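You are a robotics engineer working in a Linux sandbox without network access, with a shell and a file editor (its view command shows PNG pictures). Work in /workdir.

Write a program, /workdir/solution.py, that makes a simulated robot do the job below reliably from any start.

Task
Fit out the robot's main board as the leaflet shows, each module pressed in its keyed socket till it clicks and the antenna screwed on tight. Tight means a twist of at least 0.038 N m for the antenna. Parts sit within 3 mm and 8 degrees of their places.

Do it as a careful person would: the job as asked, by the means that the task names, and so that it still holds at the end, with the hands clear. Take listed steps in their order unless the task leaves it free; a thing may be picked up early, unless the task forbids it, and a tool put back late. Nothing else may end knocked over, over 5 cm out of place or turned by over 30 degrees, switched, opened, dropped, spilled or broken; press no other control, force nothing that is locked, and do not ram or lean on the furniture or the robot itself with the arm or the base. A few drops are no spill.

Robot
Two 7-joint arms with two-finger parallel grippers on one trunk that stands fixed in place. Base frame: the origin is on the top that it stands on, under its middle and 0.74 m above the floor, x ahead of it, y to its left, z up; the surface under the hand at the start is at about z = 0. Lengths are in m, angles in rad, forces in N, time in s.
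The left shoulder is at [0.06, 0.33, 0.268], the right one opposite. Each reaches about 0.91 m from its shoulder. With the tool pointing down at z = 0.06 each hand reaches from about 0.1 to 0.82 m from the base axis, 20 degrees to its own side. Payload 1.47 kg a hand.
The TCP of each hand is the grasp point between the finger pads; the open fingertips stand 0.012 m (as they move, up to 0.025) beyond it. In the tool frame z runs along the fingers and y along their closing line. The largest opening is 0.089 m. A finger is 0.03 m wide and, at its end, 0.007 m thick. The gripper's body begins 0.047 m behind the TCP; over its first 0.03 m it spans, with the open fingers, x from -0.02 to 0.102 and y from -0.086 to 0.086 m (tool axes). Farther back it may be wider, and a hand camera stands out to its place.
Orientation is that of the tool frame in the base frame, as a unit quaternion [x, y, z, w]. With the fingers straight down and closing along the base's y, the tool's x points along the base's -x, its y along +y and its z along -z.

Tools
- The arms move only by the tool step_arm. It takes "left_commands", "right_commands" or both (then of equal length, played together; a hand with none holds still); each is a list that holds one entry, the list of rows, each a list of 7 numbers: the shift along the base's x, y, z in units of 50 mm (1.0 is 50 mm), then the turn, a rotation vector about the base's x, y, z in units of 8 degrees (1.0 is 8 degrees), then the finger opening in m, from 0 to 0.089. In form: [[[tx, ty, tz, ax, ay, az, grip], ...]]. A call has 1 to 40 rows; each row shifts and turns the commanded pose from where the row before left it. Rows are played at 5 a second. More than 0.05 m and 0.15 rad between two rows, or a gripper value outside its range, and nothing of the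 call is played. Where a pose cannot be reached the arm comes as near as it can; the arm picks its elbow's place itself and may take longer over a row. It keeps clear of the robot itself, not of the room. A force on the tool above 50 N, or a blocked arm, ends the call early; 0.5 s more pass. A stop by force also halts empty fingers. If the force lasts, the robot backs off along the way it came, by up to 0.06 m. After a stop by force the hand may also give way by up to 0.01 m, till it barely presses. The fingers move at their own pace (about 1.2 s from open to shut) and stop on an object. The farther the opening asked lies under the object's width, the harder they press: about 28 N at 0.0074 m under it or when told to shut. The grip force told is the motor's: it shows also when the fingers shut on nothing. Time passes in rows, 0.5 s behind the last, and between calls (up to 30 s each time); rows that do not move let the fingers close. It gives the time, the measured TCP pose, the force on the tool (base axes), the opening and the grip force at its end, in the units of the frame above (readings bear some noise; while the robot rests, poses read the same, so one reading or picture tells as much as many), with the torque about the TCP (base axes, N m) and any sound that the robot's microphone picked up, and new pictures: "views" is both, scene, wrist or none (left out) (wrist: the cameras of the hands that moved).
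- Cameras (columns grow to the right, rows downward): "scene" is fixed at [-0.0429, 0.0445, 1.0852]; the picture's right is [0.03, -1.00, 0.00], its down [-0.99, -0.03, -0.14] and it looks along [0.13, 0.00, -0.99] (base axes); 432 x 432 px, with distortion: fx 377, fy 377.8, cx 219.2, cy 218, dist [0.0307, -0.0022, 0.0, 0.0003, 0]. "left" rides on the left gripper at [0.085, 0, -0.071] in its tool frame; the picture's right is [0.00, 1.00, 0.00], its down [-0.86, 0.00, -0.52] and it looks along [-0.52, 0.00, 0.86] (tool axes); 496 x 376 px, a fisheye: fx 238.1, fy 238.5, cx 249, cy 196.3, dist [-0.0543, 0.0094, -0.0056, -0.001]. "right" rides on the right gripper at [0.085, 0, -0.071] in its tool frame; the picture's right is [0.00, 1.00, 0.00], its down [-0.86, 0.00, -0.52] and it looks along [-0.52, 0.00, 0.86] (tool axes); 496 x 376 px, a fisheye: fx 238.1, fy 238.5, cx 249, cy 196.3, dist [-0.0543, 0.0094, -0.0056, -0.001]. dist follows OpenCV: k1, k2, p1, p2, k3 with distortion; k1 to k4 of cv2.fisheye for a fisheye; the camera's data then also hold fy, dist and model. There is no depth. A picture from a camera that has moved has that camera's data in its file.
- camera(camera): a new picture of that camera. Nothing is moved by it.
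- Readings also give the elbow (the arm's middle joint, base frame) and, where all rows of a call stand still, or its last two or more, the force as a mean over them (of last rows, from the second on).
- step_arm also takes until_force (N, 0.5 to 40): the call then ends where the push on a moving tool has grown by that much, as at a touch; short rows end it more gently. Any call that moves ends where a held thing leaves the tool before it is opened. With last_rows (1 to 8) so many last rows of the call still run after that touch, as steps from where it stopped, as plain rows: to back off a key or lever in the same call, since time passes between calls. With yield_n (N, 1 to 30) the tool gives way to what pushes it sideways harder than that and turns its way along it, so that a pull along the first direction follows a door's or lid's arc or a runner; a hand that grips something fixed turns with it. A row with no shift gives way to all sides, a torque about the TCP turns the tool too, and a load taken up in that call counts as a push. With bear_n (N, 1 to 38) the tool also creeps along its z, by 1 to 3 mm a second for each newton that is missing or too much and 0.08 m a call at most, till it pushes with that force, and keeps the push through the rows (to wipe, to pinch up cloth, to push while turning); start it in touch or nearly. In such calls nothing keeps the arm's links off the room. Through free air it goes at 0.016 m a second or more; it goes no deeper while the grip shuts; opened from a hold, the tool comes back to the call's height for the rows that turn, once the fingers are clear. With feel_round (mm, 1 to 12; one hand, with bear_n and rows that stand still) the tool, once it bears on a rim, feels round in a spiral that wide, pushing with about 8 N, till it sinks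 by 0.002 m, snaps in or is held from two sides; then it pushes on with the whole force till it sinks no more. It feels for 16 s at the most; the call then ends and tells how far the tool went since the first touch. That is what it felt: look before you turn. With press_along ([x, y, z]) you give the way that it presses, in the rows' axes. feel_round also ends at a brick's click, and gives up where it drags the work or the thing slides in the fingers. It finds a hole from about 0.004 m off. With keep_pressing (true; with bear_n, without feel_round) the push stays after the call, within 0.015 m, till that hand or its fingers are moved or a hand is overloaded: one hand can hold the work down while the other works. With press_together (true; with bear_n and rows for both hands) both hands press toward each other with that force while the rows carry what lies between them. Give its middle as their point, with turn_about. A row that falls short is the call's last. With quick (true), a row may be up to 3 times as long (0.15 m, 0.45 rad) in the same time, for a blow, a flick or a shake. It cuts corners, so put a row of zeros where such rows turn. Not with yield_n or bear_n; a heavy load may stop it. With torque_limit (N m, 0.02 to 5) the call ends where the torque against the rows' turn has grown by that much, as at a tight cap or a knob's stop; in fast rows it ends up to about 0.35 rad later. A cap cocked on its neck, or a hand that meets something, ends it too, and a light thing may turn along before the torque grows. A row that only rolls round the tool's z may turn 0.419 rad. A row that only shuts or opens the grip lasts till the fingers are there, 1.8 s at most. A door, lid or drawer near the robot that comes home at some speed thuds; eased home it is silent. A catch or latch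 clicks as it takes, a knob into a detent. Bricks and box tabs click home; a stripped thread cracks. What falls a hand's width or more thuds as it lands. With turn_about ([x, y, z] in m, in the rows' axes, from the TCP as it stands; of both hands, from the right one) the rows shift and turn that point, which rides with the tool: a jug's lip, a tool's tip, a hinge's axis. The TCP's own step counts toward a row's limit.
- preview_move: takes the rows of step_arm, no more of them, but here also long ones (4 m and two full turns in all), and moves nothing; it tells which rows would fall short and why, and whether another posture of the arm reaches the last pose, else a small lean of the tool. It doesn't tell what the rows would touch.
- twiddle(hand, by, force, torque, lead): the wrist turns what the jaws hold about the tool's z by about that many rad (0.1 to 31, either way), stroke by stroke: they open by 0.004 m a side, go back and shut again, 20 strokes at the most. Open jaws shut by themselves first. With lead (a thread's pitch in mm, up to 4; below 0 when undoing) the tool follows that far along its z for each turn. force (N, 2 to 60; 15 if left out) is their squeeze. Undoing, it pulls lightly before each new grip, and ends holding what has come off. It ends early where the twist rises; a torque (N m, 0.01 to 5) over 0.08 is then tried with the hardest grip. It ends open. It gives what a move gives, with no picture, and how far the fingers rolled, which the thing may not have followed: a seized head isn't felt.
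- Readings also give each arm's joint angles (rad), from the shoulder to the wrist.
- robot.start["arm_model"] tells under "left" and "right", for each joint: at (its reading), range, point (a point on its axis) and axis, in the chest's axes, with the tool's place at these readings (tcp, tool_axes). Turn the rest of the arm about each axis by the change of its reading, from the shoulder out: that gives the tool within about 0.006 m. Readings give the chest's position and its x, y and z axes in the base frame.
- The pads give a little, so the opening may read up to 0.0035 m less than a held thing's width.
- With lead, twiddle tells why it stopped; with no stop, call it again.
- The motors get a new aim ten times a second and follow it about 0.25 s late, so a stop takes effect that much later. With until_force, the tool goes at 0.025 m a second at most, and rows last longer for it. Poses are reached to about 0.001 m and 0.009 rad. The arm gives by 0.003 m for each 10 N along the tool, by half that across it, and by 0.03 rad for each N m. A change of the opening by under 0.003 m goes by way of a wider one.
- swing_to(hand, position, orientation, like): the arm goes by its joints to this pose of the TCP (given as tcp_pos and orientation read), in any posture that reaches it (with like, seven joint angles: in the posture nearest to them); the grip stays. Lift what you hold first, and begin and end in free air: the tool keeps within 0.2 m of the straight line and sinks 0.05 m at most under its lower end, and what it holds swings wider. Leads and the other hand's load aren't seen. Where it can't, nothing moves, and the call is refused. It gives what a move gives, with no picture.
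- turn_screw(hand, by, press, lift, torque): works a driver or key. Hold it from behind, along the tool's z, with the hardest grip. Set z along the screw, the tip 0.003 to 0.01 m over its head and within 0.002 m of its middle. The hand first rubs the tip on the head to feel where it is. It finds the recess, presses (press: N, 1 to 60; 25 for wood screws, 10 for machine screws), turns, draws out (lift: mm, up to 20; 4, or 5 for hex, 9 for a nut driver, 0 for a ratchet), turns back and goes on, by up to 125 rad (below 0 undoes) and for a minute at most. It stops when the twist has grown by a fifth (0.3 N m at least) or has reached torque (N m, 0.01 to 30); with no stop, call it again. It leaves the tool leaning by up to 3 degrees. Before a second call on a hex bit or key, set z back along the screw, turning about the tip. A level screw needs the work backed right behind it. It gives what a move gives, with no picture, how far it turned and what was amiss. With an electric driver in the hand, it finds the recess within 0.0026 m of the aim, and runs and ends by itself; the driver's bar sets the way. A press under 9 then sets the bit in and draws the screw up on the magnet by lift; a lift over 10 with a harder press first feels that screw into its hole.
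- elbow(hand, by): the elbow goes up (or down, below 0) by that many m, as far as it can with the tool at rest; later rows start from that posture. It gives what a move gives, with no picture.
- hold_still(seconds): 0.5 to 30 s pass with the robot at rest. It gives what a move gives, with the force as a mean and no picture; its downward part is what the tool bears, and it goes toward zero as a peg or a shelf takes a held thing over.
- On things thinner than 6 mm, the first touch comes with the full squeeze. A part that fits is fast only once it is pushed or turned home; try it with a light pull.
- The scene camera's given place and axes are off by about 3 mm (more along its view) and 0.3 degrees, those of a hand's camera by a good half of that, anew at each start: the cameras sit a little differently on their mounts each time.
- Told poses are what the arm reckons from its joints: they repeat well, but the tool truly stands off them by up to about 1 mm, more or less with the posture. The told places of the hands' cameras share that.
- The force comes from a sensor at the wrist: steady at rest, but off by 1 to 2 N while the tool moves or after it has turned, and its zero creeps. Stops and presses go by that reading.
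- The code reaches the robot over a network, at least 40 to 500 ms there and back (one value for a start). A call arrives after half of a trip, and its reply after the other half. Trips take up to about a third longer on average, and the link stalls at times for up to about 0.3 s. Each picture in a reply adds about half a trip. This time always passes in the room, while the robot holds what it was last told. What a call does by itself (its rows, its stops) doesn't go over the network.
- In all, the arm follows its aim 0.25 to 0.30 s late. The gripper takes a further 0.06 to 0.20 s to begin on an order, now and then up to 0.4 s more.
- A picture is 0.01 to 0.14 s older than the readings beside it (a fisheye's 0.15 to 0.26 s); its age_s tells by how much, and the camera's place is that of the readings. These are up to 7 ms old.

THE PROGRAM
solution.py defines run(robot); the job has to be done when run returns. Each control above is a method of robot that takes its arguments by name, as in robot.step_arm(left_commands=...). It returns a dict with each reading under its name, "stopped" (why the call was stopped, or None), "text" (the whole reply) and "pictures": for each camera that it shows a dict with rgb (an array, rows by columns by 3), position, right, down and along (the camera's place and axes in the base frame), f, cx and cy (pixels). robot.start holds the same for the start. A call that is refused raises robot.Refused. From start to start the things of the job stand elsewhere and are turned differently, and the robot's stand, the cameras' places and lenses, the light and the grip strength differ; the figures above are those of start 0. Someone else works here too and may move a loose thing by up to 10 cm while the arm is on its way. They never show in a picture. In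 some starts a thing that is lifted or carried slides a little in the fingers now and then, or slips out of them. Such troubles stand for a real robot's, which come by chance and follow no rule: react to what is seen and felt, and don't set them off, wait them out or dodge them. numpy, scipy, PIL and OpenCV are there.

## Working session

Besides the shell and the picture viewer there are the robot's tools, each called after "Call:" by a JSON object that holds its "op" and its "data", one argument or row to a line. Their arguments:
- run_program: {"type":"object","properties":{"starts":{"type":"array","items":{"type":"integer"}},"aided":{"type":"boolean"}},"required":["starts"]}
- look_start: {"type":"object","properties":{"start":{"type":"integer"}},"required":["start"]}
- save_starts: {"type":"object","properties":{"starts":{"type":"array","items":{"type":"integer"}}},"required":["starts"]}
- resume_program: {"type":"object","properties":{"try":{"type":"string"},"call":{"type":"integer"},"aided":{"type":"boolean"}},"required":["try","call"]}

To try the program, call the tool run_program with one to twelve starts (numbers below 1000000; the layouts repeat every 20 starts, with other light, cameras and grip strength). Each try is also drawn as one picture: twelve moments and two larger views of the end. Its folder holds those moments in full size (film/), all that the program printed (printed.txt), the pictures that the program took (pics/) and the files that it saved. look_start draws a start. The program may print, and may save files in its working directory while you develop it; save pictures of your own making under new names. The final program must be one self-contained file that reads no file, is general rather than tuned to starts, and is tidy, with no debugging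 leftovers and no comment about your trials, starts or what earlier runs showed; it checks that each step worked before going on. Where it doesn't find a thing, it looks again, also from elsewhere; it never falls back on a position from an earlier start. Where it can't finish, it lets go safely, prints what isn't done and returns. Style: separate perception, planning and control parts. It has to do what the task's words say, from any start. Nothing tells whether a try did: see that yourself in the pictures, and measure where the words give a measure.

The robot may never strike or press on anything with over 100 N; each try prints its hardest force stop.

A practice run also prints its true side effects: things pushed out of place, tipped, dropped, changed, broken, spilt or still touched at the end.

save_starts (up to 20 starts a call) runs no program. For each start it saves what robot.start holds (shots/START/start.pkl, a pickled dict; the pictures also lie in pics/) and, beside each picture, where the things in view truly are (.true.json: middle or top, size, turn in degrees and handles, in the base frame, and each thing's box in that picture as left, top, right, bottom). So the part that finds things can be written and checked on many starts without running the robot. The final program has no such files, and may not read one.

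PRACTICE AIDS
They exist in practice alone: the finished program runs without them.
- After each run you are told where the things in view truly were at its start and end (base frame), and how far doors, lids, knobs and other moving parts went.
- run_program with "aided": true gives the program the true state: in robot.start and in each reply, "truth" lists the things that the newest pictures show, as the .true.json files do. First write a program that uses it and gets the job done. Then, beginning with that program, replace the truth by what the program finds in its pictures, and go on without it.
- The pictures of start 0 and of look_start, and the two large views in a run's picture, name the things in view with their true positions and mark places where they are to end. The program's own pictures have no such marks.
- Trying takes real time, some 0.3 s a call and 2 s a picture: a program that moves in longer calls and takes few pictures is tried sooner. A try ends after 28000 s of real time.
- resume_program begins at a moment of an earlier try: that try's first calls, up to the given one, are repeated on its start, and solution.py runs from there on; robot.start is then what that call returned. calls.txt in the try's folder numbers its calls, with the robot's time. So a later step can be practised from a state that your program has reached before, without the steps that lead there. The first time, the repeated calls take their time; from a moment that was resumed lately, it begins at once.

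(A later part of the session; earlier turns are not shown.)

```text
  gyro modu [ 0.1   -0.1    0.008] tilt  90: R moves 2 axis 1 tilts 30/60 gap 1.2/1.8 play 2.5 -> [ 0.58 -0.3  -0.  ] tilt 0 t 1.2
  processor [ 0.17  -0.359  0.014] tilt   0: R moves 2 axis 0 tilts 30/30 gap 4.1/8.6 play 7.0 -> [ 0.46 -0.36 -0.  ] tilt 0 t 0.2
  driver ca [ 0.09  -0.003  0.022] tilt   0: L moves 2 axis 0 tilts 20/20 gap 4.2/12.9 play 7.0 -> [ 0.1  -0.08 -0.  ] tilt 0 t 1.6
  antenna   [ 0.252 -0.35   0.039] tilt   0: L moves 1 axis 0 tilts 10/10 gap 4.9/5.5 play 7.0 -> [ 0.291 -0.051  0.067] tilt 0 t 0.4
016_start6 [ 0.328 -0.051  0.   ]
  processor [ 0.164 -0.258  0.014] tilt   0: L moves 1 axis 1 tilts 10/10 gap 3.1/9.8 play 7.0 -> [ 0.332 -0.051  0.027] tilt 0 t 0.2
  fuse      [0.431 0.214 0.005] tilt  90: L moves 2 axis 0 tilts 30/60 gap 2.7/4.7 play 7.0 -> [ 0.6   0.28 -0.  ] tilt 0 t 0.4
  capacitor [ 0.195 -0.003  0.012] tilt  91: R moves 2 axis 0 tilts 34/60 gap 1.6/12.0 play 7.0 -> [ 0.1  0.1 -0. ] tilt 0 t 1.7
  driver ca [0.163 0.294 0.021] tilt   0: R moves 2 axis 0 tilts 25/25 gap 8.6/6.8 play 7.0 -> [ 0.1  0.1 -0. ] tilt 0 t 0.5
  driver ca [0.145 0.202 0.021] tilt   0: R moves 2 axis 0 tilts 25/25 gap 15.4/17.5 play 7.0 -> [ 0.12  0.16 -0.  ] tilt 0 t 2.1
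016_start7 [ 0.332 -0.05   0.   ]
  relay     [ 0.433 -0.264  0.012] tilt  90: L moves 3 axis 2 tilts 15/30 gap 4.3/5.2 play 7.0 -> [ 0.14  -0.034  0.011] tilt 90 t 5.5
  relay     [ 0.14  -0.02   0.011] tilt  90: L moves 2 axis 1 tilts 45/45 gap 3.1/10.0 play 7.0 -> [ 0.14 -0.02 -0.  ] tilt 0 t 0.8
  fuse      [0.232 0.321 0.014] tilt   0: R moves 1 axis 1 tilts 10/10 gap 11.7/8.8 play 7.0 -> [ 0.271 -0.014  0.027] tilt 0 t 0.1
  NOPLAN driver card [0.436 0.219 0.007] t 2.6
  driver ca [0.091 0.132 0.022] tilt   0: L moves 2 axis 0 tilts 15/15 gap 20.6/19.6 play 7.0 -> [ 0.12 -0.1  -0.  ] tilt 0 t 0.3
  radio mod [ 0.338 -0.162  0.012] tilt 139: R moves 3 axis 1 tilts 14/33 gap 2.1/3.1 play 7.0 -> [ 0.514 -0.289  0.011] tilt 92 t 2.5
  radio mod [ 0.52  -0.3    0.011] tilt  92: R moves 2 axis 1 tilts 32/60 gap 3.4/2.8 play 7.0 -> [ 0.58 -0.3  -0.  ] tilt 0 t 0.7
  antenna   [ 0.305 -0.349  0.039] tilt   0: R moves 1 axis 0 tilts 5/5 gap 5.1/5.8 play 7.0 -> [ 0.344 -0.05   0.067] tilt 0 t 1.3
016_start10 [ 0.28 -0.05  0.  ]
  fuse      [0.4   0.23  0.004] tilt  90: R moves 2 axis 0 tilts 35/55 gap 2.8/5.3 play 7.0 -> [ 0.56 -0.4  -0.  ] tilt 0 t 0.4
  fuse      [0.253 0.34  0.004] tilt  90: R moves 2 axis 0 tilts 55/35 gap 2.9/6.5 play 7.0 -> [ 0.56 -0.4  -0.  ] tilt 0 t 0.7
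  driver ca [0.186 0.173 0.022] tilt   9: R moves 1 axis 0 tilts 9/0 gap 12.9/14.3 play 7.0 -> [0.305 0.014 0.027] tilt 0 t 0.1
  driver ca [ 0.084 -0.027  0.021] tilt   0: L moves 2 axis 1 tilts 15/15 gap 3.3/27.7 play 7.0 -> [ 0.1  -0.08 -0.  ] tilt 0 t 4.2
  radio mod [ 0.235 -0.397  0.013] tilt   5: R moves 2 axis 0 tilts 15/15 gap 3.2/8.2 play 7.0 -> [ 0.36 -0.5  -0.  ] tilt 0 t 0.8
  antenna   [ 0.252 -0.349  0.038] tilt   0: L moves 1 axis 0 tilts 10/10 gap 4.5/5.5 play 7.0 -> [ 0.292 -0.05   0.067] tilt 0 t 0.8
016_start11 [ 0.33 -0.05  0.  ]
  gyro modu [0.359 0.069 0.008] tilt  56: R moves 1 axis 1 tilts 51/5 gap 2.7/4.6 play 7.0 -> [ 0.334 -0.05   0.027] tilt 0 t 0.1
  processor [ 0.423 -0.261  0.016] tilt   7: R moves 1 axis 0 tilts 7/0 gap 8.8/9.3 play 7.0 -> [ 0.334 -0.05   0.027] tilt 0 t 0.0
  capacitor [ 0.316 -0.165  0.016] tilt  81: L moves 2 axis 0 tilts 25/60 gap 2.6/8.9 play 7.0 -> [ 0.12 -0.1  -0.  ] tilt 0 t 4.1
  capacitor [ 0.133 -0.216  0.022] tilt   0: L moves 2 axis 0 tilts 15/15 gap 16.9/13.0 play 7.0 -> [ 0.12 -0.16 -0.  ] tilt 0 t 4.5
  driver ca [0.141 0.209 0.02 ] tilt   0: R moves 1 axis 0 tilts 10/10 gap 6.6/14.2 play 7.0 -> [ 0.305 -0.114  0.027] tilt 0 t 0.5
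  driver ca [0.092 0.221 0.022] tilt   0: R moves 2 axis 0 tilts 20/20 gap 13.9/13.2 play 7.0 -> [ 0.1   0.16 -0.  ] tilt 0 t 0.8
016_start15 [ 0.279 -0.1    0.   ]
  driver ca [0.345 0.251 0.023] tilt   8: L moves 1 axis 0 tilts 8/0 gap 17.8/14.3 play 7.0 -> [ 0.254 -0.036  0.027] tilt 0 t 0.1
  driver ca [0.19  0.039 0.023] tilt  13: L moves 1 axis 0 tilts 13/0 gap 15.1/8.5 play 7.0 -> [ 0.254 -0.164  0.027] tilt 0 t 0.0
  radio mod [ 0.186 -0.416  0.012] tilt   2: R moves 2 axis 0 tilts 26/25 gap 3.2/5.7 play 7.0 -> [ 0.34 -0.54 -0.  ] tilt 0 t 0.6
  antenna   [ 0.252 -0.399  0.038] tilt   0: R moves 1 axis 0 tilts 10/10 gap 4.1/5.4 play 7.0 -> [ 0.291 -0.1    0.067] tilt 0 t 0.6
```

```bash
cd /workdir; ls; wc -l src/*; cat build.py; cat ed.py
```

```text
__pycache__
build.py
camlib.py
collect.py
core.py
devlib.py
devlib2.py
devtruth.py
ds.py
ed.py
f1.pkl
f2.pkl
fitall.py
fitall.sh
mont.py
o1.txt
o2.txt
pics
runs
samples.py
samples0.pkl
scanviews.py
shots
solution.py
src
start0
t.py
t1.py
t2.py
t3.py
t4.py
t5.py
t6.py
t7.py
t8.py
t_ik.py
tex.py
train.py
v
w0.pkl
w1.pkl
w2.pkl
w3.pkl
w4.pkl
w5.pkl
w6.pkl
w7.pkl
   20 src/00_head.py
  176 src/10_geometry.py
  411 src/20_models.py
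   85 src/25_world.py
   39 src/28_colours.py
  148 src/30_camera.py
  174 src/32_fitting.py
  145 src/34_finding.py
  201 src/50_motion_planning.py
  229 src/55_grasp_planning.py
  108 src/70_arm.py
   65 src/75_rig.py
 1801 total
import glob,sys
src='\n\n'.join(open(f).read().rstrip('\n')+'\n' for f in sorted(glob.glob('/workdir/src/*.py')))
open('/workdir/core.py','w').write(src)
if 'final' in sys.argv: open('/workdir/solution.py','w').write(src)
print(src.count('\n'),'lines')
class F:
    def __init__(s,name):
        import glob; s.p=glob.glob('/workdir/src/%s*.py'%name)[0]; s.t=open(s.p).read()
    def rep(s,a,b,n=1):
        assert s.t.count(a)>=1,('missing',a[:80]); assert n==0 or s.t.count(a)==n,('count',s.t.count(a),a[:80]); s.t=s.t.replace(a,b); open(s.p,'w').write(s.t); return s
    def between(s,a,b,new):
        i=s.t.index(a); j=s.t.index(b,i+1) if b else len(s.t); s.t=s.t[:i]+new+s.t[j:]; open(s.p,'w').write(s.t); return s
    def add(s,new): s.t+=new; open(s.p,'w').write(s.t); return s
```

```bash
cd /workdir; cat src/00_head.py src/10_geometry.py src/20_models.py
```

```text
"""Fit out the main board: twelve modules pressed into their sockets, then the antenna screwed on.

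The file has five parts: geometry, models (what the things look like), perception (where they
are), planning (how to get at them) and control (doing it, and checking that it is done).
Lengths are in metres and angles in radians, except in the model tables, which are in mm.
"""
import copy
import functools
import heapq
import itertools
import math
import re
from dataclasses import dataclass, field

import cv2
import numpy as np
from scipy import ndimage
from scipy.spatial import ConvexHull

cv2.setNumThreads(1)
# ======================================================================================
# Geometry
# ======================================================================================

MM = 1e-3
DEG = math.pi / 180
X, Y, Z = np.eye(3)
POINTING_DOWN = np.diag([-1.0, 1.0, -1.0])


def norm(v):
    return math.sqrt(v @ v)


def unit(v):
    v = np.asarray(v, float)
    return v / (np.linalg.norm(v, axis=-1, keepdims=True) + 1e-12)


def wrap(angle):
    return (angle + math.pi) % (2 * math.pi) - math.pi


def rotation(vector):
    return cv2.Rodrigues(np.asarray(vector, float))[0]


def rotation_vector(R):
    sine = np.array([R[2, 1] - R[1, 2], R[0, 2] - R[2, 0], R[1, 0] - R[0, 1]]) / 2
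    angle = math.atan2(norm(sine), (np.trace(R) - 1) / 2)
    if angle > 3.0:
        return cv2.Rodrigues(R)[0].ravel()
    return unit(sine) * angle


def swing(a, b):
    """The shortest turn, as a rotation vector, that takes direction a to direction b."""
    axis = np.cross(a, b)
    if norm(axis) < 1e-9:
        return np.zeros(3) if a @ b > 0 else unit(np.cross(a, X if abs(a[0]) < 0.9 else Y)) * math.pi
    return unit(axis) * math.atan2(norm(axis), a @ b)


def angle_between(a, b):
    return math.acos(np.clip(unit(a) @ unit(b), -1, 1))


class Pose:
    """A rigid motion. Call it on points; chain poses with @."""

    def __init__(self, R=None, p=(0, 0, 0)):
        self.R = np.eye(3) if R is None else np.asarray(R, float)
        self.p = np.asarray(p, float)

    @staticmethod
    def flat(x, y, yaw, z=0.0):
        return Pose(rotation(Z * yaw), (x, y, z))

    @staticmethod
    def from_reading(position, quaternion):
        q = unit(quaternion)
        return Pose(rotation(unit(q[:3]) * 2 * math.atan2(norm(q[:3]), q[3])), position)

    def __call__(self, points):
        return np.asarray(points) @ self.R.T + self.p

    def __matmul__(self, other):
        return Pose(self.R @ other.R, self(other.p))

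    @property
    def inverse(self):
        return Pose(self.R.T, -self.p @ self.R)

    @property
    def yaw(self):
        return math.atan2(self.R[1, 0] - self.R[0, 1], self.R[0, 0] + self.R[1, 1])

    def shifted(self, shift):
        return Pose(self.R, self.p + shift)

    def turned(self, vector, about):
        R = rotation(vector)
        return Pose(R @ self.R, about + R @ (self.p - about))

    def angle_to(self, other):
        return norm(rotation_vector(other.R @ self.R.T))


def tool_rotation(yaw, lean=(0, 0, 0)):
    """The tool turned by yaw about the vertical, then leant by a level rotation vector."""
    return rotation(lean) @ rotation(Z * yaw) @ POINTING_DOWN


def yaw_and_lean(R):
    lean = swing(-Z, R[:, 2])
    return Pose(rotation(-lean) @ R @ POINTING_DOWN).yaw, lean


class Block:
    """An obstacle: a box whose edges along its z are rounded, up to a full cylinder."""

    def __init__(self, pose, half, rounding=0.0):
        self.pose, self.half, self.rounding = pose, np.asarray(half, float), rounding

    @staticmethod
    def between(low, high, rounding=0.0):
        low, high = np.array(low) * MM, np.array(high) * MM
        return Block(Pose(p=(low + high) / 2), (high - low) / 2, rounding * MM)

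    @staticmethod
    def rod(a, b, radius):
        a, b = np.asarray(a, float), np.asarray(b, float)
        pose = Pose(rotation(swing(Z, unit(b - a))), (a + b) / 2)
        return Block(pose, (radius, radius, norm(b - a) / 2), radius)

    def placed(self, pose):
        return Block(pose @ self.pose, self.half, self.rounding)


class Obstacles:
    """Many blocks, stacked so that distances to all of them come at once."""

    def __init__(self, blocks):
        self.blocks = list(blocks)
        self.R = np.array([block.pose.R for block in self.blocks])
        self.p = np.array([block.pose.p for block in self.blocks])[:, None]
        self.half = np.array([block.half for block in self.blocks])[:, None]
        self.rounding = np.array([block.rounding for block in self.blocks])[:, None]

    def distances(self, points, which=slice(None)):
        """Signed distances, by block and point."""
        over = np.abs((np.reshape(points, (-1, 3)) - self.p[which]) @ self.R[which]) - self.half[which]
        rounding = self.rounding[which]
        x, y, z = over[..., 0] + rounding, over[..., 1] + rounding, over[..., 2]
        side = np.hypot(np.maximum(x, 0), np.maximum(y, 0)) + np.minimum(np.maximum(x, y), 0) - rounding
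        return np.hypot(np.maximum(side, 0), np.maximum(z, 0)) + np.minimum(np.maximum(side, z), 0)


class Body:
    """A moving body in collision checks: groups of small spheres, each (centres, radius)."""

    def __init__(self, groups):
        self.groups = [(np.reshape(points, (-1, 3)), radius) for points, radius in groups]
        self.middles = np.array([points.mean(axis=0) for points, _ in self.groups])
        self.reaches = np.array([np.linalg.norm(points - middle, axis=1).max() + radius
                                 for (points, radius), middle in zip(self.groups, self.middles)])

    @staticmethod
    def box(low, high, spacing, radius=0.0):
        """Spheres on the surface of a box given in mm."""
        low, high = np.array(low, float) + radius, np.array(high, float) - radius
        axes = [np.linspace(a, b, math.ceil(abs(b - a) / spacing) + 1) for a, b in zip(low, high)]
        points = np.array(list(itertools.product(*axes)))
        outer = (np.isclose(points, low) | np.isclose(points, high)).any(axis=1)
        return Body([(points[outer] * MM, radius * MM)])

    def __add__(self, other):
        return Body(self.groups + other.groups)

    def placed(self, pose):
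        return Body([(pose(points), radius) for points, radius in self.groups])

    def clearance(self, obstacles, pose=Pose(), enough=0.05, hopeless=-np.inf):
        """The smallest gap to any obstacle, capped at `enough`. Gives up once it is under `hopeless`."""
        bounds = obstacles.distances(pose(self.middles)) - self.reaches
        gap = enough
        for group in np.argsort(bounds.min(axis=0)):
            near = np.flatnonzero(bounds[:, group] < gap)
            if not len(near) or gap < hopeless:
                break
            points, radius = self.groups[group]
            gap = min(gap, float(obstacles.distances(pose(points), near).min()) - radius)
        return gap

    def clears(self, obstacles, pose, gap):
        return self.clearance(obstacles, pose, gap, gap) >= gap
# ======================================================================================
# Models: the shapes of the modules, the bench, the leaflet and the hand
# ======================================================================================

(MAT, WOOD, FOAM, BOARD, PAPER, WHITE, BLACK, GREEN, LIME, ORANGE, PURPLE, RED, BLUE, METAL, FINS,
 GOLD, LABEL, PRINT, FINGER, UNKNOWN) = range(20)


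def rectangle(width, length, cut=0.0, at=(0, 0)):
    """A counter-clockwise outline; `cut` takes off the (+x, +y) corner, which is the key."""
    x, y = width / 2, length / 2
    corner = [(x, y - cut), (x - cut, y)] if cut else [(x, y)]
    return np.array([(-x, -y), (x, -y), *corner, (-x, y)]) + at


def disc(radius, sides=24, at=(0, 0), arc=None):
    angles = np.linspace(*arc, sides) if arc else np.arange(sides) * 2 * math.pi / sides
    return radius * np.c_[np.cos(angles), np.sin(angles)] + at


def grown(outline, by):
    """The outline with every side moved outward by the same distance."""
    along = unit(np.roll(outline, -1, axis=0) - outline)
    out = np.c_[along[:, 1], -along[:, 0]]
    before = np.roll(out, 1, axis=0)
    return outline + by * (out + before) / (1 + (out * before).sum(axis=1, keepdims=True))


class Prism:
    """A convex outline drawn out from z = low to high (mm), with the colour of its faces."""

    def __init__(self, outline, low, high, colour, top=None, pose=None):
        outline, count = np.array(outline, float), len(outline)
        self.corners = (pose or Pose())(np.vstack([np.c_[outline, [z] * count] for z in (low, high)]) * MM)
        ring = list(range(count))
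        self.faces = [[i, (i + 1) % count, (i + 1) % count + count, i + count] for i in ring]
        self.faces += [ring[::-1], [i + count for i in ring]]
        self.colours = np.array([colour] * (count + 1) + [colour if top is None else top])
        a, b, c = (self.corners[[face[i] for face in self.faces]] for i in range(3))
        self.normals = unit(np.cross(b - a, c - b) / MM ** 2)
        self.offsets = (self.normals * a).sum(axis=1)
        self.middle = self.corners.mean(axis=0)
        self.reach = np.linalg.norm(self.corners - self.middle, axis=1).max()
        self.edges = [(i, (i + 1) % count, i, count) for i in ring]
        self.edges += [(i + count, (i + 1) % count + count, i, count + 1) for i in ring]
        self.edges += [(i, i + count, i, (i - 1) % count) for i in ring]

    def shifted(self, shift):
        moved = copy.copy(self)
        moved.corners, moved.middle = self.corners + shift, self.middle + shift
        moved.offsets = self.offsets + self.normals @ shift
        return moved

    def holds(self, points):
        return (points @ self.normals.T < self.offsets).all(axis=1)

    def cast(self, origin, rays):
        """For each ray the distance at which it enters (inf if it misses) and the face there."""
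        slopes = rays @ self.normals.T
        slopes[slopes == 0] = 1e-12
        reached = (self.offsets - self.normals @ origin) / slopes
        entering = np.where(slopes < 0, reached, -np.inf)
        face = entering.argmax(axis=1)
        depth = entering[np.arange(len(rays)), face]
        hit = (depth > 0) & (depth < np.where(slopes > 0, reached, np.inf).min(axis=1))
        return np.where(hit, depth, np.inf), face


def rays_near(origin, rays, middle, reach):
    """The indices of the rays that pass through a sphere."""
    way = middle - origin
    if norm(way) <= reach:
        return np.arange(len(rays))
    return np.flatnonzero(rays @ way > math.sqrt(way @ way - reach ** 2))


def spread_directions(count):
    z = 1 - (2 * np.arange(count) + 1) / count
    angles = np.arange(count) * math.pi * (3 - math.sqrt(5))
    return np.c_[np.sqrt(1 - z * z) * np.cos(angles), np.sqrt(1 - z * z) * np.sin(angles), z]


OUTLOOKS = spread_directions(160)


class Shape:
    """A rigid thing made of prisms."""

    def __init__(self, prisms):
        self.prisms = prisms
        self.corners = np.vstack([prism.corners for prism in prisms])
        self.middle = (self.corners.min(axis=0) + self.corners.max(axis=0)) / 2
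        self.reach = np.linalg.norm(self.corners - self.middle, axis=1).max()

    def cast(self, origin, rays):
        """Depth, colour and face normal where each ray first meets the shape."""
        depth, colour, normal = np.full(len(rays), np.inf), np.full(len(rays), UNKNOWN), np.zeros((len(rays), 3))
        near = rays_near(origin, rays, self.middle, self.reach)
        near_rays = rays[near]
        for prism in self.prisms if len(near) else ():
            chosen = rays_near(origin, near_rays, prism.middle, prism.reach)
            if len(chosen):
                found, face = prism.cast(origin, near_rays[chosen])
                first = found < depth[near[chosen]]
                chosen, face = near[chosen[first]], face[first]
                depth[chosen], colour[chosen], normal[chosen] = found[first], prism.colours[face], prism.normals[face]
        return depth, colour, normal

    def edges(self):
        """Both ends of every edge, and the normals of the two faces that meet in it."""
        return np.array([(p.corners[a], p.corners[b], p.normals[f], p.normals[g])
                         for p in self.prisms for a, b, f, g in p.edges])

    @functools.lru_cache(maxsize=None)
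    def skin(self, spacing):
        """Points spread evenly on the outside: places, normals, colours and the area of each."""
        found = []
        for prism in self.prisms:
            for face, normal, colour in zip(prism.faces, prism.normals, prism.colours):
                corners = prism.corners[face]
                axes = np.array([unit(corners[1] - corners[0]), unit(np.cross(normal, corners[1] - corners[0]))])
                flat = (corners - corners[0]) @ axes.T
                low, size = flat.min(axis=0), np.ptp(flat, axis=0)
                counts = np.maximum(1, np.round(size / spacing)).astype(int)
                cells = (np.indices(counts).reshape(2, -1).T + 0.5) / counts
                points = corners[0] + (low + cells * size) @ axes
                keep = prism.holds(points - 0.01 * MM * normal)
                for other in self.prisms:
                    keep &= ~other.holds(points + 0.1 * MM * normal)
                found += [(*point, *normal, colour, np.prod(size / counts)) for point in points[keep]]
        found = np.array(found)
        return found[:, :3], found[:, 3:6], found[:, 6].astype(int), found[:, 7]

    @functools.lru_cache(maxsize=None)
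    def exposure(self, spacing):
        """For each of the OUTLOOKS, which skin points the shape itself does not hide."""
        points = self.skin(spacing)[0]
        eyes = self.middle + OUTLOOKS * 6 * self.reach
        return np.array([self.cast(eye, unit(points - eye))[0] > np.linalg.norm(points - eye, axis=1) - 0.2 * MM
                         for eye in eyes])


def shape_of(blocks):
    """Blocks as something to see, of no known colour."""
    return Shape([Prism(disc(b.half[0] / MM * 1.03, 12) if b.rounding else rectangle(*2 * b.half[:2] / MM),
                        -b.half[2] / MM, b.half[2] / MM, UNKNOWN, pose=b.pose) for b in blocks])


def socket_walls(plug, at, low, high):
    inner, outer = grown(plug, 0.3) + at, grown(plug, 2.8) + at
    return [Prism([inner[i - 1], outer[i - 1], outer[i], inner[i]], low, high, WHITE) for i in range(len(plug))]


@dataclass(eq=False)
class Grip:
    """A box (mm) in the thing's frame, turned by `turn`, that the pads can squeeze along `axis`."""
    axis: int
    low: tuple
    high: tuple
    turn: float = 0.0
    seats: bool = True

    @property
    def width(self):
        return (self.high[self.axis] - self.low[self.axis]) * MM

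    def face(self):
        """Points on the squeezed faces, midway between them."""
        spans = [np.linspace(a, b, math.ceil((b - a) / 2) + 1) for a, b in zip(self.low, self.high)]
        spans[self.axis] = [np.mean(spans[self.axis])]
        return np.array(list(itertools.product(*spans))) @ rotation(Z * self.turn).T * MM


@dataclass(eq=False)
class Kind:
    """A kind of thing to fit. Its origin is the middle of its plug's underside, z is up.

    `marks` are the colours that give it away. Turned by one of its `twins` it still fits its
    socket; turned by one of its `lookalikes` it does not, but looks much the same.
    """
    name: str
    shape: Shape
    blocks: list
    grips: list
    seats: list
    marks: tuple
    twins: tuple = (Pose(),)
    lookalikes: tuple = (Pose.flat(0, 0, math.pi),)

    def body(self):
        return Body([(np.vstack([self.shape.skin(5 * MM)[0], self.hull]), 0.0)])

    def same_way(self, pose, other):
        """Whether two poses have it turned the same way, as far as its socket cares."""
        return any(pose.angle_to(other @ twin) < 25 * DEG for twin in self.twins)

    def hull(self):
        return self.shape.corners[ConvexHull(self.shape.corners).vertices]

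    def centre_of_mass(self):
        points, normals, _, areas = self.shape.skin(2 * MM)
        volumes = ((points - self.shape.middle) * normals).sum(axis=1) * areas
        return self.shape.middle + 0.75 * volumes @ (points - self.shape.middle) / volumes.sum()

    def rests(self):
        """For each way it can lie still on a flat top, the direction in its frame that is down."""
        hull, downs = ConvexHull(self.hull), [-Z]
        for *normal, offset in hull.equations:
            normal = np.array(normal)
            foot = self.centre_of_mass - (normal @ self.centre_of_mass + offset) * normal
            supported = (hull.equations[:, :3] @ foot + hull.equations[:, 3] < 1e-6).all()
            if supported and all(angle_between(normal, down) > 4 * DEG for down in downs):
                downs.append(normal)
        return downs

    def firm_rests(self):
        """Upright, and those rests from which it falls back when tipped by a few degrees."""
        def height(down, tip):
            return ((self.hull - self.centre_of_mass) @ rotation(tip) @ down).max()

        return self.rests[:1] + [down for down in self.rests[1:] if all(
            height(down, axis * 10 * DEG) > height(down, axis * 9 * DEG) for axis in unit(np.cross(down, OUTLOOKS[::7])))]

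    def resting(self, down, x, y, yaw):
        """Its pose on the mat with that direction down and its middle over (x, y)."""
        R = rotation(Z * yaw) @ rotation(swing(down, -Z))
        middle = R @ self.shape.middle
        return Pose(R, (x - middle[0], y - middle[1], -(self.hull @ R[2]).min()))


def quarter_turns(axis, height=0.0):
    return tuple(Pose().turned(axis * angle * DEG, Z * height * MM) for angle in (90, 180, 270))


PLUG_LENGTH = 6 * MM
GYRO_PLUG = rectangle(8, 16, 4)
LONG_PLUG, SHORT_PLUG = rectangle(4, 36), rectangle(4, 24)
RELAY_PLUG = rectangle(16, 12, 5)
FUSE_PLUG = rectangle(24, 2.2)
CAPACITOR_PLUG = rectangle(14, 14, 5)
DRIVER_PLUG = rectangle(6, 30, 3)
RADIO_PLUG = rectangle(14, 18, 5)

GYRO = Kind(
    'gyro module',
    Shape([Prism(GYRO_PLUG, 0, 6, BLACK), Prism(rectangle(16, 22, 3.5), 6, 14, WHITE),
           Prism(rectangle(16, 22, 3.5), 14, 15.6, PURPLE), Prism(rectangle(5, 5, at=(0, -2)), 15.6, 16.2, BLACK)]),
    blocks=[Block.between((-8, -11, 0), (8, 11, 16.2))],
    grips=[Grip(0, (-8, -11, 6), (8, 7.5, 15.6)), Grip(1, (-8, -11, 6), (4.5, 11, 15.6)),
           Grip(2, (-4, -8, 0), (4, 8, 16), seats=False)],
    seats=[(0, 4, 27)], marks=(PURPLE, WHITE))

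PROCESSOR = Kind(
    'processor board',
    Shape([Prism(LONG_PLUG + (-18, 0), 0, 6, BLACK), Prism(SHORT_PLUG + (18, 0), 0, 6, BLACK),
           Prism(rectangle(8, 40, at=(-18, 0)), 6, 18, BLACK), Prism(rectangle(8, 28, at=(18, 0)), 6, 18, BLACK),
           Prism(rectangle(46, 60), 18, 20, RED), *socket_walls(RADIO_PLUG, (0, 8), 20, 26),
           Prism(rectangle(12, 12, at=(-6, -19)), 20, 21.5, BLACK),
           Prism(rectangle(8, 5, at=(12, -27)), 20, 23, METAL)]),
    blocks=[Block.between((-23, -30, 18), (23, 30, 26)), Block.between((-22, -20, 0), (22, 20, 18))],
    grips=[Grip(0, (-23, -30, 18), (23, 30, 20)), Grip(1, (-23, -30, 18), (23, 30, 20))],
    seats=[(0, 4, 27)], marks=(RED,))

RELAY = Kind(
    'relay',
    Shape([Prism(RELAY_PLUG, 0, 6, BLACK), Prism(rectangle(22, 18, 4), 6, 28, ORANGE),
           Prism(rectangle(6.2, 4.6, at=(-4.7, -2.1)), 27, 28.1, PRINT),
           Prism([(3.2, -4.4), (4.6, -4.4), (6.2, 0.2), (1.6, 0.2)], 27, 28.1, PRINT)]),
    blocks=[Block.between((-11, -9, 0), (11, 9, 28))],
    grips=[Grip(0, (-11, -9, 6), (11, 5, 28)), Grip(1, (-11, -9, 6), (7, 9, 28)),
           Grip(2, (-8, -6, 0), (8, 6, 28), seats=False)],
    seats=[(36, -58, 27)], marks=(ORANGE,), lookalikes=quarter_turns(Z) + quarter_turns(Y, 17))

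FUSE = Kind(
    'fuse',
    Shape([Prism(rectangle(8.5, 2.2, at=(x, 0)), 0, 6, METAL) for x in (-7.75, 7.75)]
          + [Prism(rectangle(3, 3, at=(x, 0)), 27, 28.1, METAL) for x in (-9, 9)]
          + [Prism(rectangle(7, 2.2), 2, 6, LIME), Prism(rectangle(29, 8), 6, 28, LIME)]),
    blocks=[Block.between((-14.5, -4, 0), (14.5, 4, 28))],
    grips=[Grip(1, (-14.5, -4, 6), (14.5, 4, 28)), Grip(0, (-14.5, -4, 6), (14.5, 4, 28), seats=False)],
    seats=[(-36, -60, 27), (0, -60, 27)], marks=(LIME,),
    twins=(Pose(), Pose.flat(0, 0, math.pi)), lookalikes=quarter_turns(Y, 17))

CAPACITOR = Kind(
    'capacitor',
    Shape([Prism(CAPACITOR_PLUG, 0, 6, BLACK), Prism(rectangle(24, 24, 5), 6, 9, BLACK),
           Prism(disc(11.3), 9, 45.8, BLUE), Prism(disc(9), 45.8, 46, METAL),
           Prism(disc(11.5, 4, arc=(25 * DEG, 65 * DEG)), 15, 44, WHITE)]),
    blocks=[Block.between((-12, -12, 0), (12, 12, 9)), Block.between((-11.5, -11.5, 9), (11.5, 11.5, 46), 11.5)],
    grips=[Grip(0, (-11.3, -1, 9), (11.3, 1, 46), turn=angle * DEG) for angle in range(0, 180, 15)],
    seats=[(-24, 64, 27), (24, 64, 27)], marks=(BLUE,), lookalikes=quarter_turns(Z))

DRIVER = Kind(
    'driver card',
    Shape([Prism(DRIVER_PLUG, 0, 6, BLACK), Prism(rectangle(11, 40), 6, 10.5, WHITE),
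           Prism(rectangle(1.6, 40, at=(-4.2, 0)), 10.5, 41.6, GREEN),
           Prism(rectangle(8.9, 37.4, at=(1.05, 0)), 12, 41.5, FINS)]
          + [Prism(rectangle(1, 6, at=(-5.5, y)), z - 2.5, z + 2.5, BLACK) for y in (-12, 0, 12) for z in (21, 33)]),
    blocks=[Block.between((-6, -20, 0), (5.5, 20, 41.6))],
    grips=[Grip(0, (-5.7, -19, 12), (5.5, 19, 41.5)), Grip(1, (-5, -20, 12), (5.5, 20, 41.5), seats=False)],
    seats=[(x, y, 27) for x in (-64, 64) for y in (25, -25)], marks=(GREEN, FINS),
    lookalikes=quarter_turns(X, 24))

RADIO = Kind(
    'radio module',
    Shape([Prism(RADIO_PLUG, 0, 6, BLACK), Prism(rectangle(22, 28, 4), 6, 9, GREEN),
           Prism(rectangle(21.4, 27.4, 4), 9, 18, METAL), Prism(disc(3.1, 12), 18, 26, GOLD),
           Prism(rectangle(17, 5.4, at=(0, -9.3)), 17, 18.1, LABEL)]),
    blocks=[Block.between((-11, -14, 0), (11, 14, 18)), Block.between((-3.5, -3.5, 18), (3.5, 3.5, 26), 3.5)],
    grips=[Grip(0, (-11, -14, 6), (11, 10, 18)), Grip(1, (-11, -14, 6), (7, 14, 18))],
    seats=[(0, 12, 47)], marks=(METAL, GREEN, GOLD, LABEL))

ANTENNA = Kind(
    'antenna',
    Shape([Prism(disc(6.5, 16), 0, 14, BLACK), Prism(disc(4.3, 12), 14, 35, BLACK),
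           Prism(disc(3.7, 12), 35, 55, BLACK)]),
    blocks=[Block.between((-6.5, -6.5, 0), (6.5, 6.5, 55), 6.5)],
    grips=[Grip(0, (-6.5, -1, 0), (6.5, 1, 14), turn=angle * DEG) for angle in range(0, 180, 30)],
    seats=[(0, 12, 67)], marks=(BLACK,),
    twins=tuple(Pose.flat(0, 0, angle * DEG) for angle in range(0, 360, 30)), lookalikes=())

# The leaflet's order of work.
STEPS = (GYRO, PROCESSOR, RELAY, FUSE, CAPACITOR, DRIVER, RADIO, ANTENNA)

# The bench is the main board on its base plate with a tray on either side. Its frame has the
# origin on the mat under the board's middle, y toward the capacitor sockets.
ANTENNA_PIN = np.array([299, -28, 11]) * MM
SOCKETS = ([(LONG_PLUG, (-18, 4)), (SHORT_PLUG, (18, 4))]
           + [(plug, seat[:2]) for plug, kind in ((GYRO_PLUG, GYRO), (RELAY_PLUG, RELAY), (FUSE_PLUG, FUSE),
                                                  (CAPACITOR_PLUG, CAPACITOR), (DRIVER_PLUG, DRIVER))
              for seat in kind.seats])
MAIN_PLATES = [Prism(rectangle(200, 200), 0, 8, WOOD), Prism(disc(90, 36, arc=(-60 * DEG, 240 * DEG)), 24, 26, BOARD)]
PLATES = Shape(MAIN_PLATES + [Prism(rectangle(200, 160, at=(x, 0)), 0, 4, WOOD) for x in (-235, 235)]
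               + [Prism(rectangle(176, 136, at=(x, 0)), 4, 10, FOAM) for x in (-235, 235)])
SOCKET_RIMS = Shape([wall for plug, at in SOCKETS for wall in socket_walls(plug, at, 26, 33)]
                    + [Prism(grown(plug, 0.3) + at, 26, 27, BLACK) for plug, at in SOCKETS])
BENCH = Shape(PLATES.prisms + SOCKET_RIMS.prisms)
BENCH_BLOCKS = ([Block.between((-100, -100, -10), (100, 100, 8)), Block.between((-90, -90, 0), (90, 90, 27), 90)]
                + [Block.between((x - 100, -80, -10), (x + 100, 80, 4)) for x in (-235, 235)]
                + [Block.between((x - 88, -68, -10), (x + 88, 68, 10)) for x in (-235, 235)]
                + [Block.between((*(plug.min(axis=0) + at - 3), 20), (*(plug.max(axis=0) + at + 3), 33))
                   for plug, at in SOCKETS])

# The leaflet leans back on a stand. Its origin is the middle of its foot edge, y points behind it.
LEAFLET_HEIGHT = 0.27
LEAFLET_SLOPE = Pose(rotation(X * 59.5 * DEG), (0, 0, 0.006))
LEAFLET = Shape([Prism(rectangle(420, 297, at=(0, 148.5)), -1, 0, PAPER, pose=LEAFLET_SLOPE)])
LEAFLET_ON_MAT = Shape(LEAFLET.prisms + [Prism(rectangle(660, 60, at=(0, -38)), -1, 0, MAT)]
                       + [Prism(rectangle(115, 140, at=(x, 66)), -1, 0, MAT) for x in (-272, 272)])
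LEAFLET_BLOCK = Block.between((-215, -15, -200), (215, 305, 5)).placed(LEAFLET_SLOPE)

# The table top and the robot's own fixed parts: the camera pole and the feet of the two arms.
TABLE_BLOCK = Block.between((-2000, -2000, -100), (2000, 2000, 0))
POLE_BLOCKS = [Block.between((-52, -52, 0), (52, 52, 60), 52), Block.between((-36, -36, 0), (36, 36, 100), 36),
               Block.between((-115, -32, 80), (82, 32, 135)), Block.between((-20, -20, 0), (20, 20, 1000), 20)]
ARM_FOOT_BLOCKS = [Block.between((-66, -66, 0), (66, 66, 14), 66), Block.between((-53, -53, 0), (53, 53, 330), 53),
                   Block.between((-92, -35, 0), (0, 35, 65))]

# The hand, in the tool frame.
WIDEST_OPENING = 0.089
PAD_HALF_WIDTH = 15 * MM
PAD_LENGTH = 34 * MM
CAMERA_TILT = 31.15 * DEG
CAMERA_MOUNT = Pose(rotation(-Y * CAMERA_TILT) @ rotation(Z * 90 * DEG), (0.085, 0, -0.071))
PALM = (Body.box((-22, -55, -110), (32, 55, -46), 14, 9)
        + Body.box((-40, -50, -152), (40, 50, -100), 20, 14)
        + Body.box((-59, -22, -120), (-25, 22, -80), 14, 8)
        + Body.box((-20, -15, -15), (20, 15, 15), 9, 6).placed(Pose(rotation(-Y * CAMERA_TILT), (0.0905, 0, -0.082)))
        + Body([([(x * MM, 0, (x / 2 - 135) * MM) for x in range(30, 90, 12)], 14 * MM),
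                ([(0, 0, -z * MM) for z in range(165, 280, 22)], 50 * MM)]))


def fingertip(opening):
    """How far beyond the TCP the fingertips stand: the fingers swing on an arc."""
    return -0.0299 + math.sqrt(0.055 ** 2 - (opening / 2 - 0.009) ** 2)


@functools.lru_cache(maxsize=None)
def hand_body_mm(opening):
    gap, tip = opening / 2, fingertip(opening * MM) / MM
    finger = (Body.box((-15, gap, tip - 12), (15, gap + 7, tip), 4)
              + Body.box((-15, gap, tip - 38), (15, gap + 7, tip - 12), 6)
              + Body.box((-9, gap + 4, tip - 40), (9, gap + 14, tip - 11), 6, 2)
              + Body.box((-16, gap + 2, tip - 54), (16, gap + 24, tip - 36), 8, 5)
              + Body.box((-13, gap + 14, tip - 68), (13, gap + 36, tip - 48), 8, 5)
              + Body.box((-11, gap + 30, tip - 95), (11, min(gap + 52, 88), tip - 62), 10, 6))
    return finger + finger.placed(Pose(rotation(Z * math.pi))) + PALM


def hand_body(opening):
    return hand_body_mm(round(opening / MM))


@functools.lru_cache(maxsize=None)
def finger_shapes(opening):
    """The two finger plates as the camera sees them, and a cover for the rest of the hand."""
    gap, tip = opening / 2 / MM + 0.65, fingertip(opening) / MM - 1.1
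    plates, cover = [], [Prism(rectangle(58, 118, at=(4, 0)), -110, -45, UNKNOWN)]
    for side in (1, -1):
        plates.append(Prism(rectangle(30, 7, at=(0, side * (gap + 3.5))), tip - 37, tip, FINGER))
        cover += [Prism(rectangle(width, far - near, at=(0, side * (gap + (near + far) / 2))), tip - back, tip - front,
                        UNKNOWN) for width, near, far, front, back in
                  ((22, 5, 15, 9, 40), (34, 0, 28, 33, 60), (30, -4, 42, 46, 70), (26, 0, 56, 58, 95))]
    return Shape(plates), Shape(cover)
```

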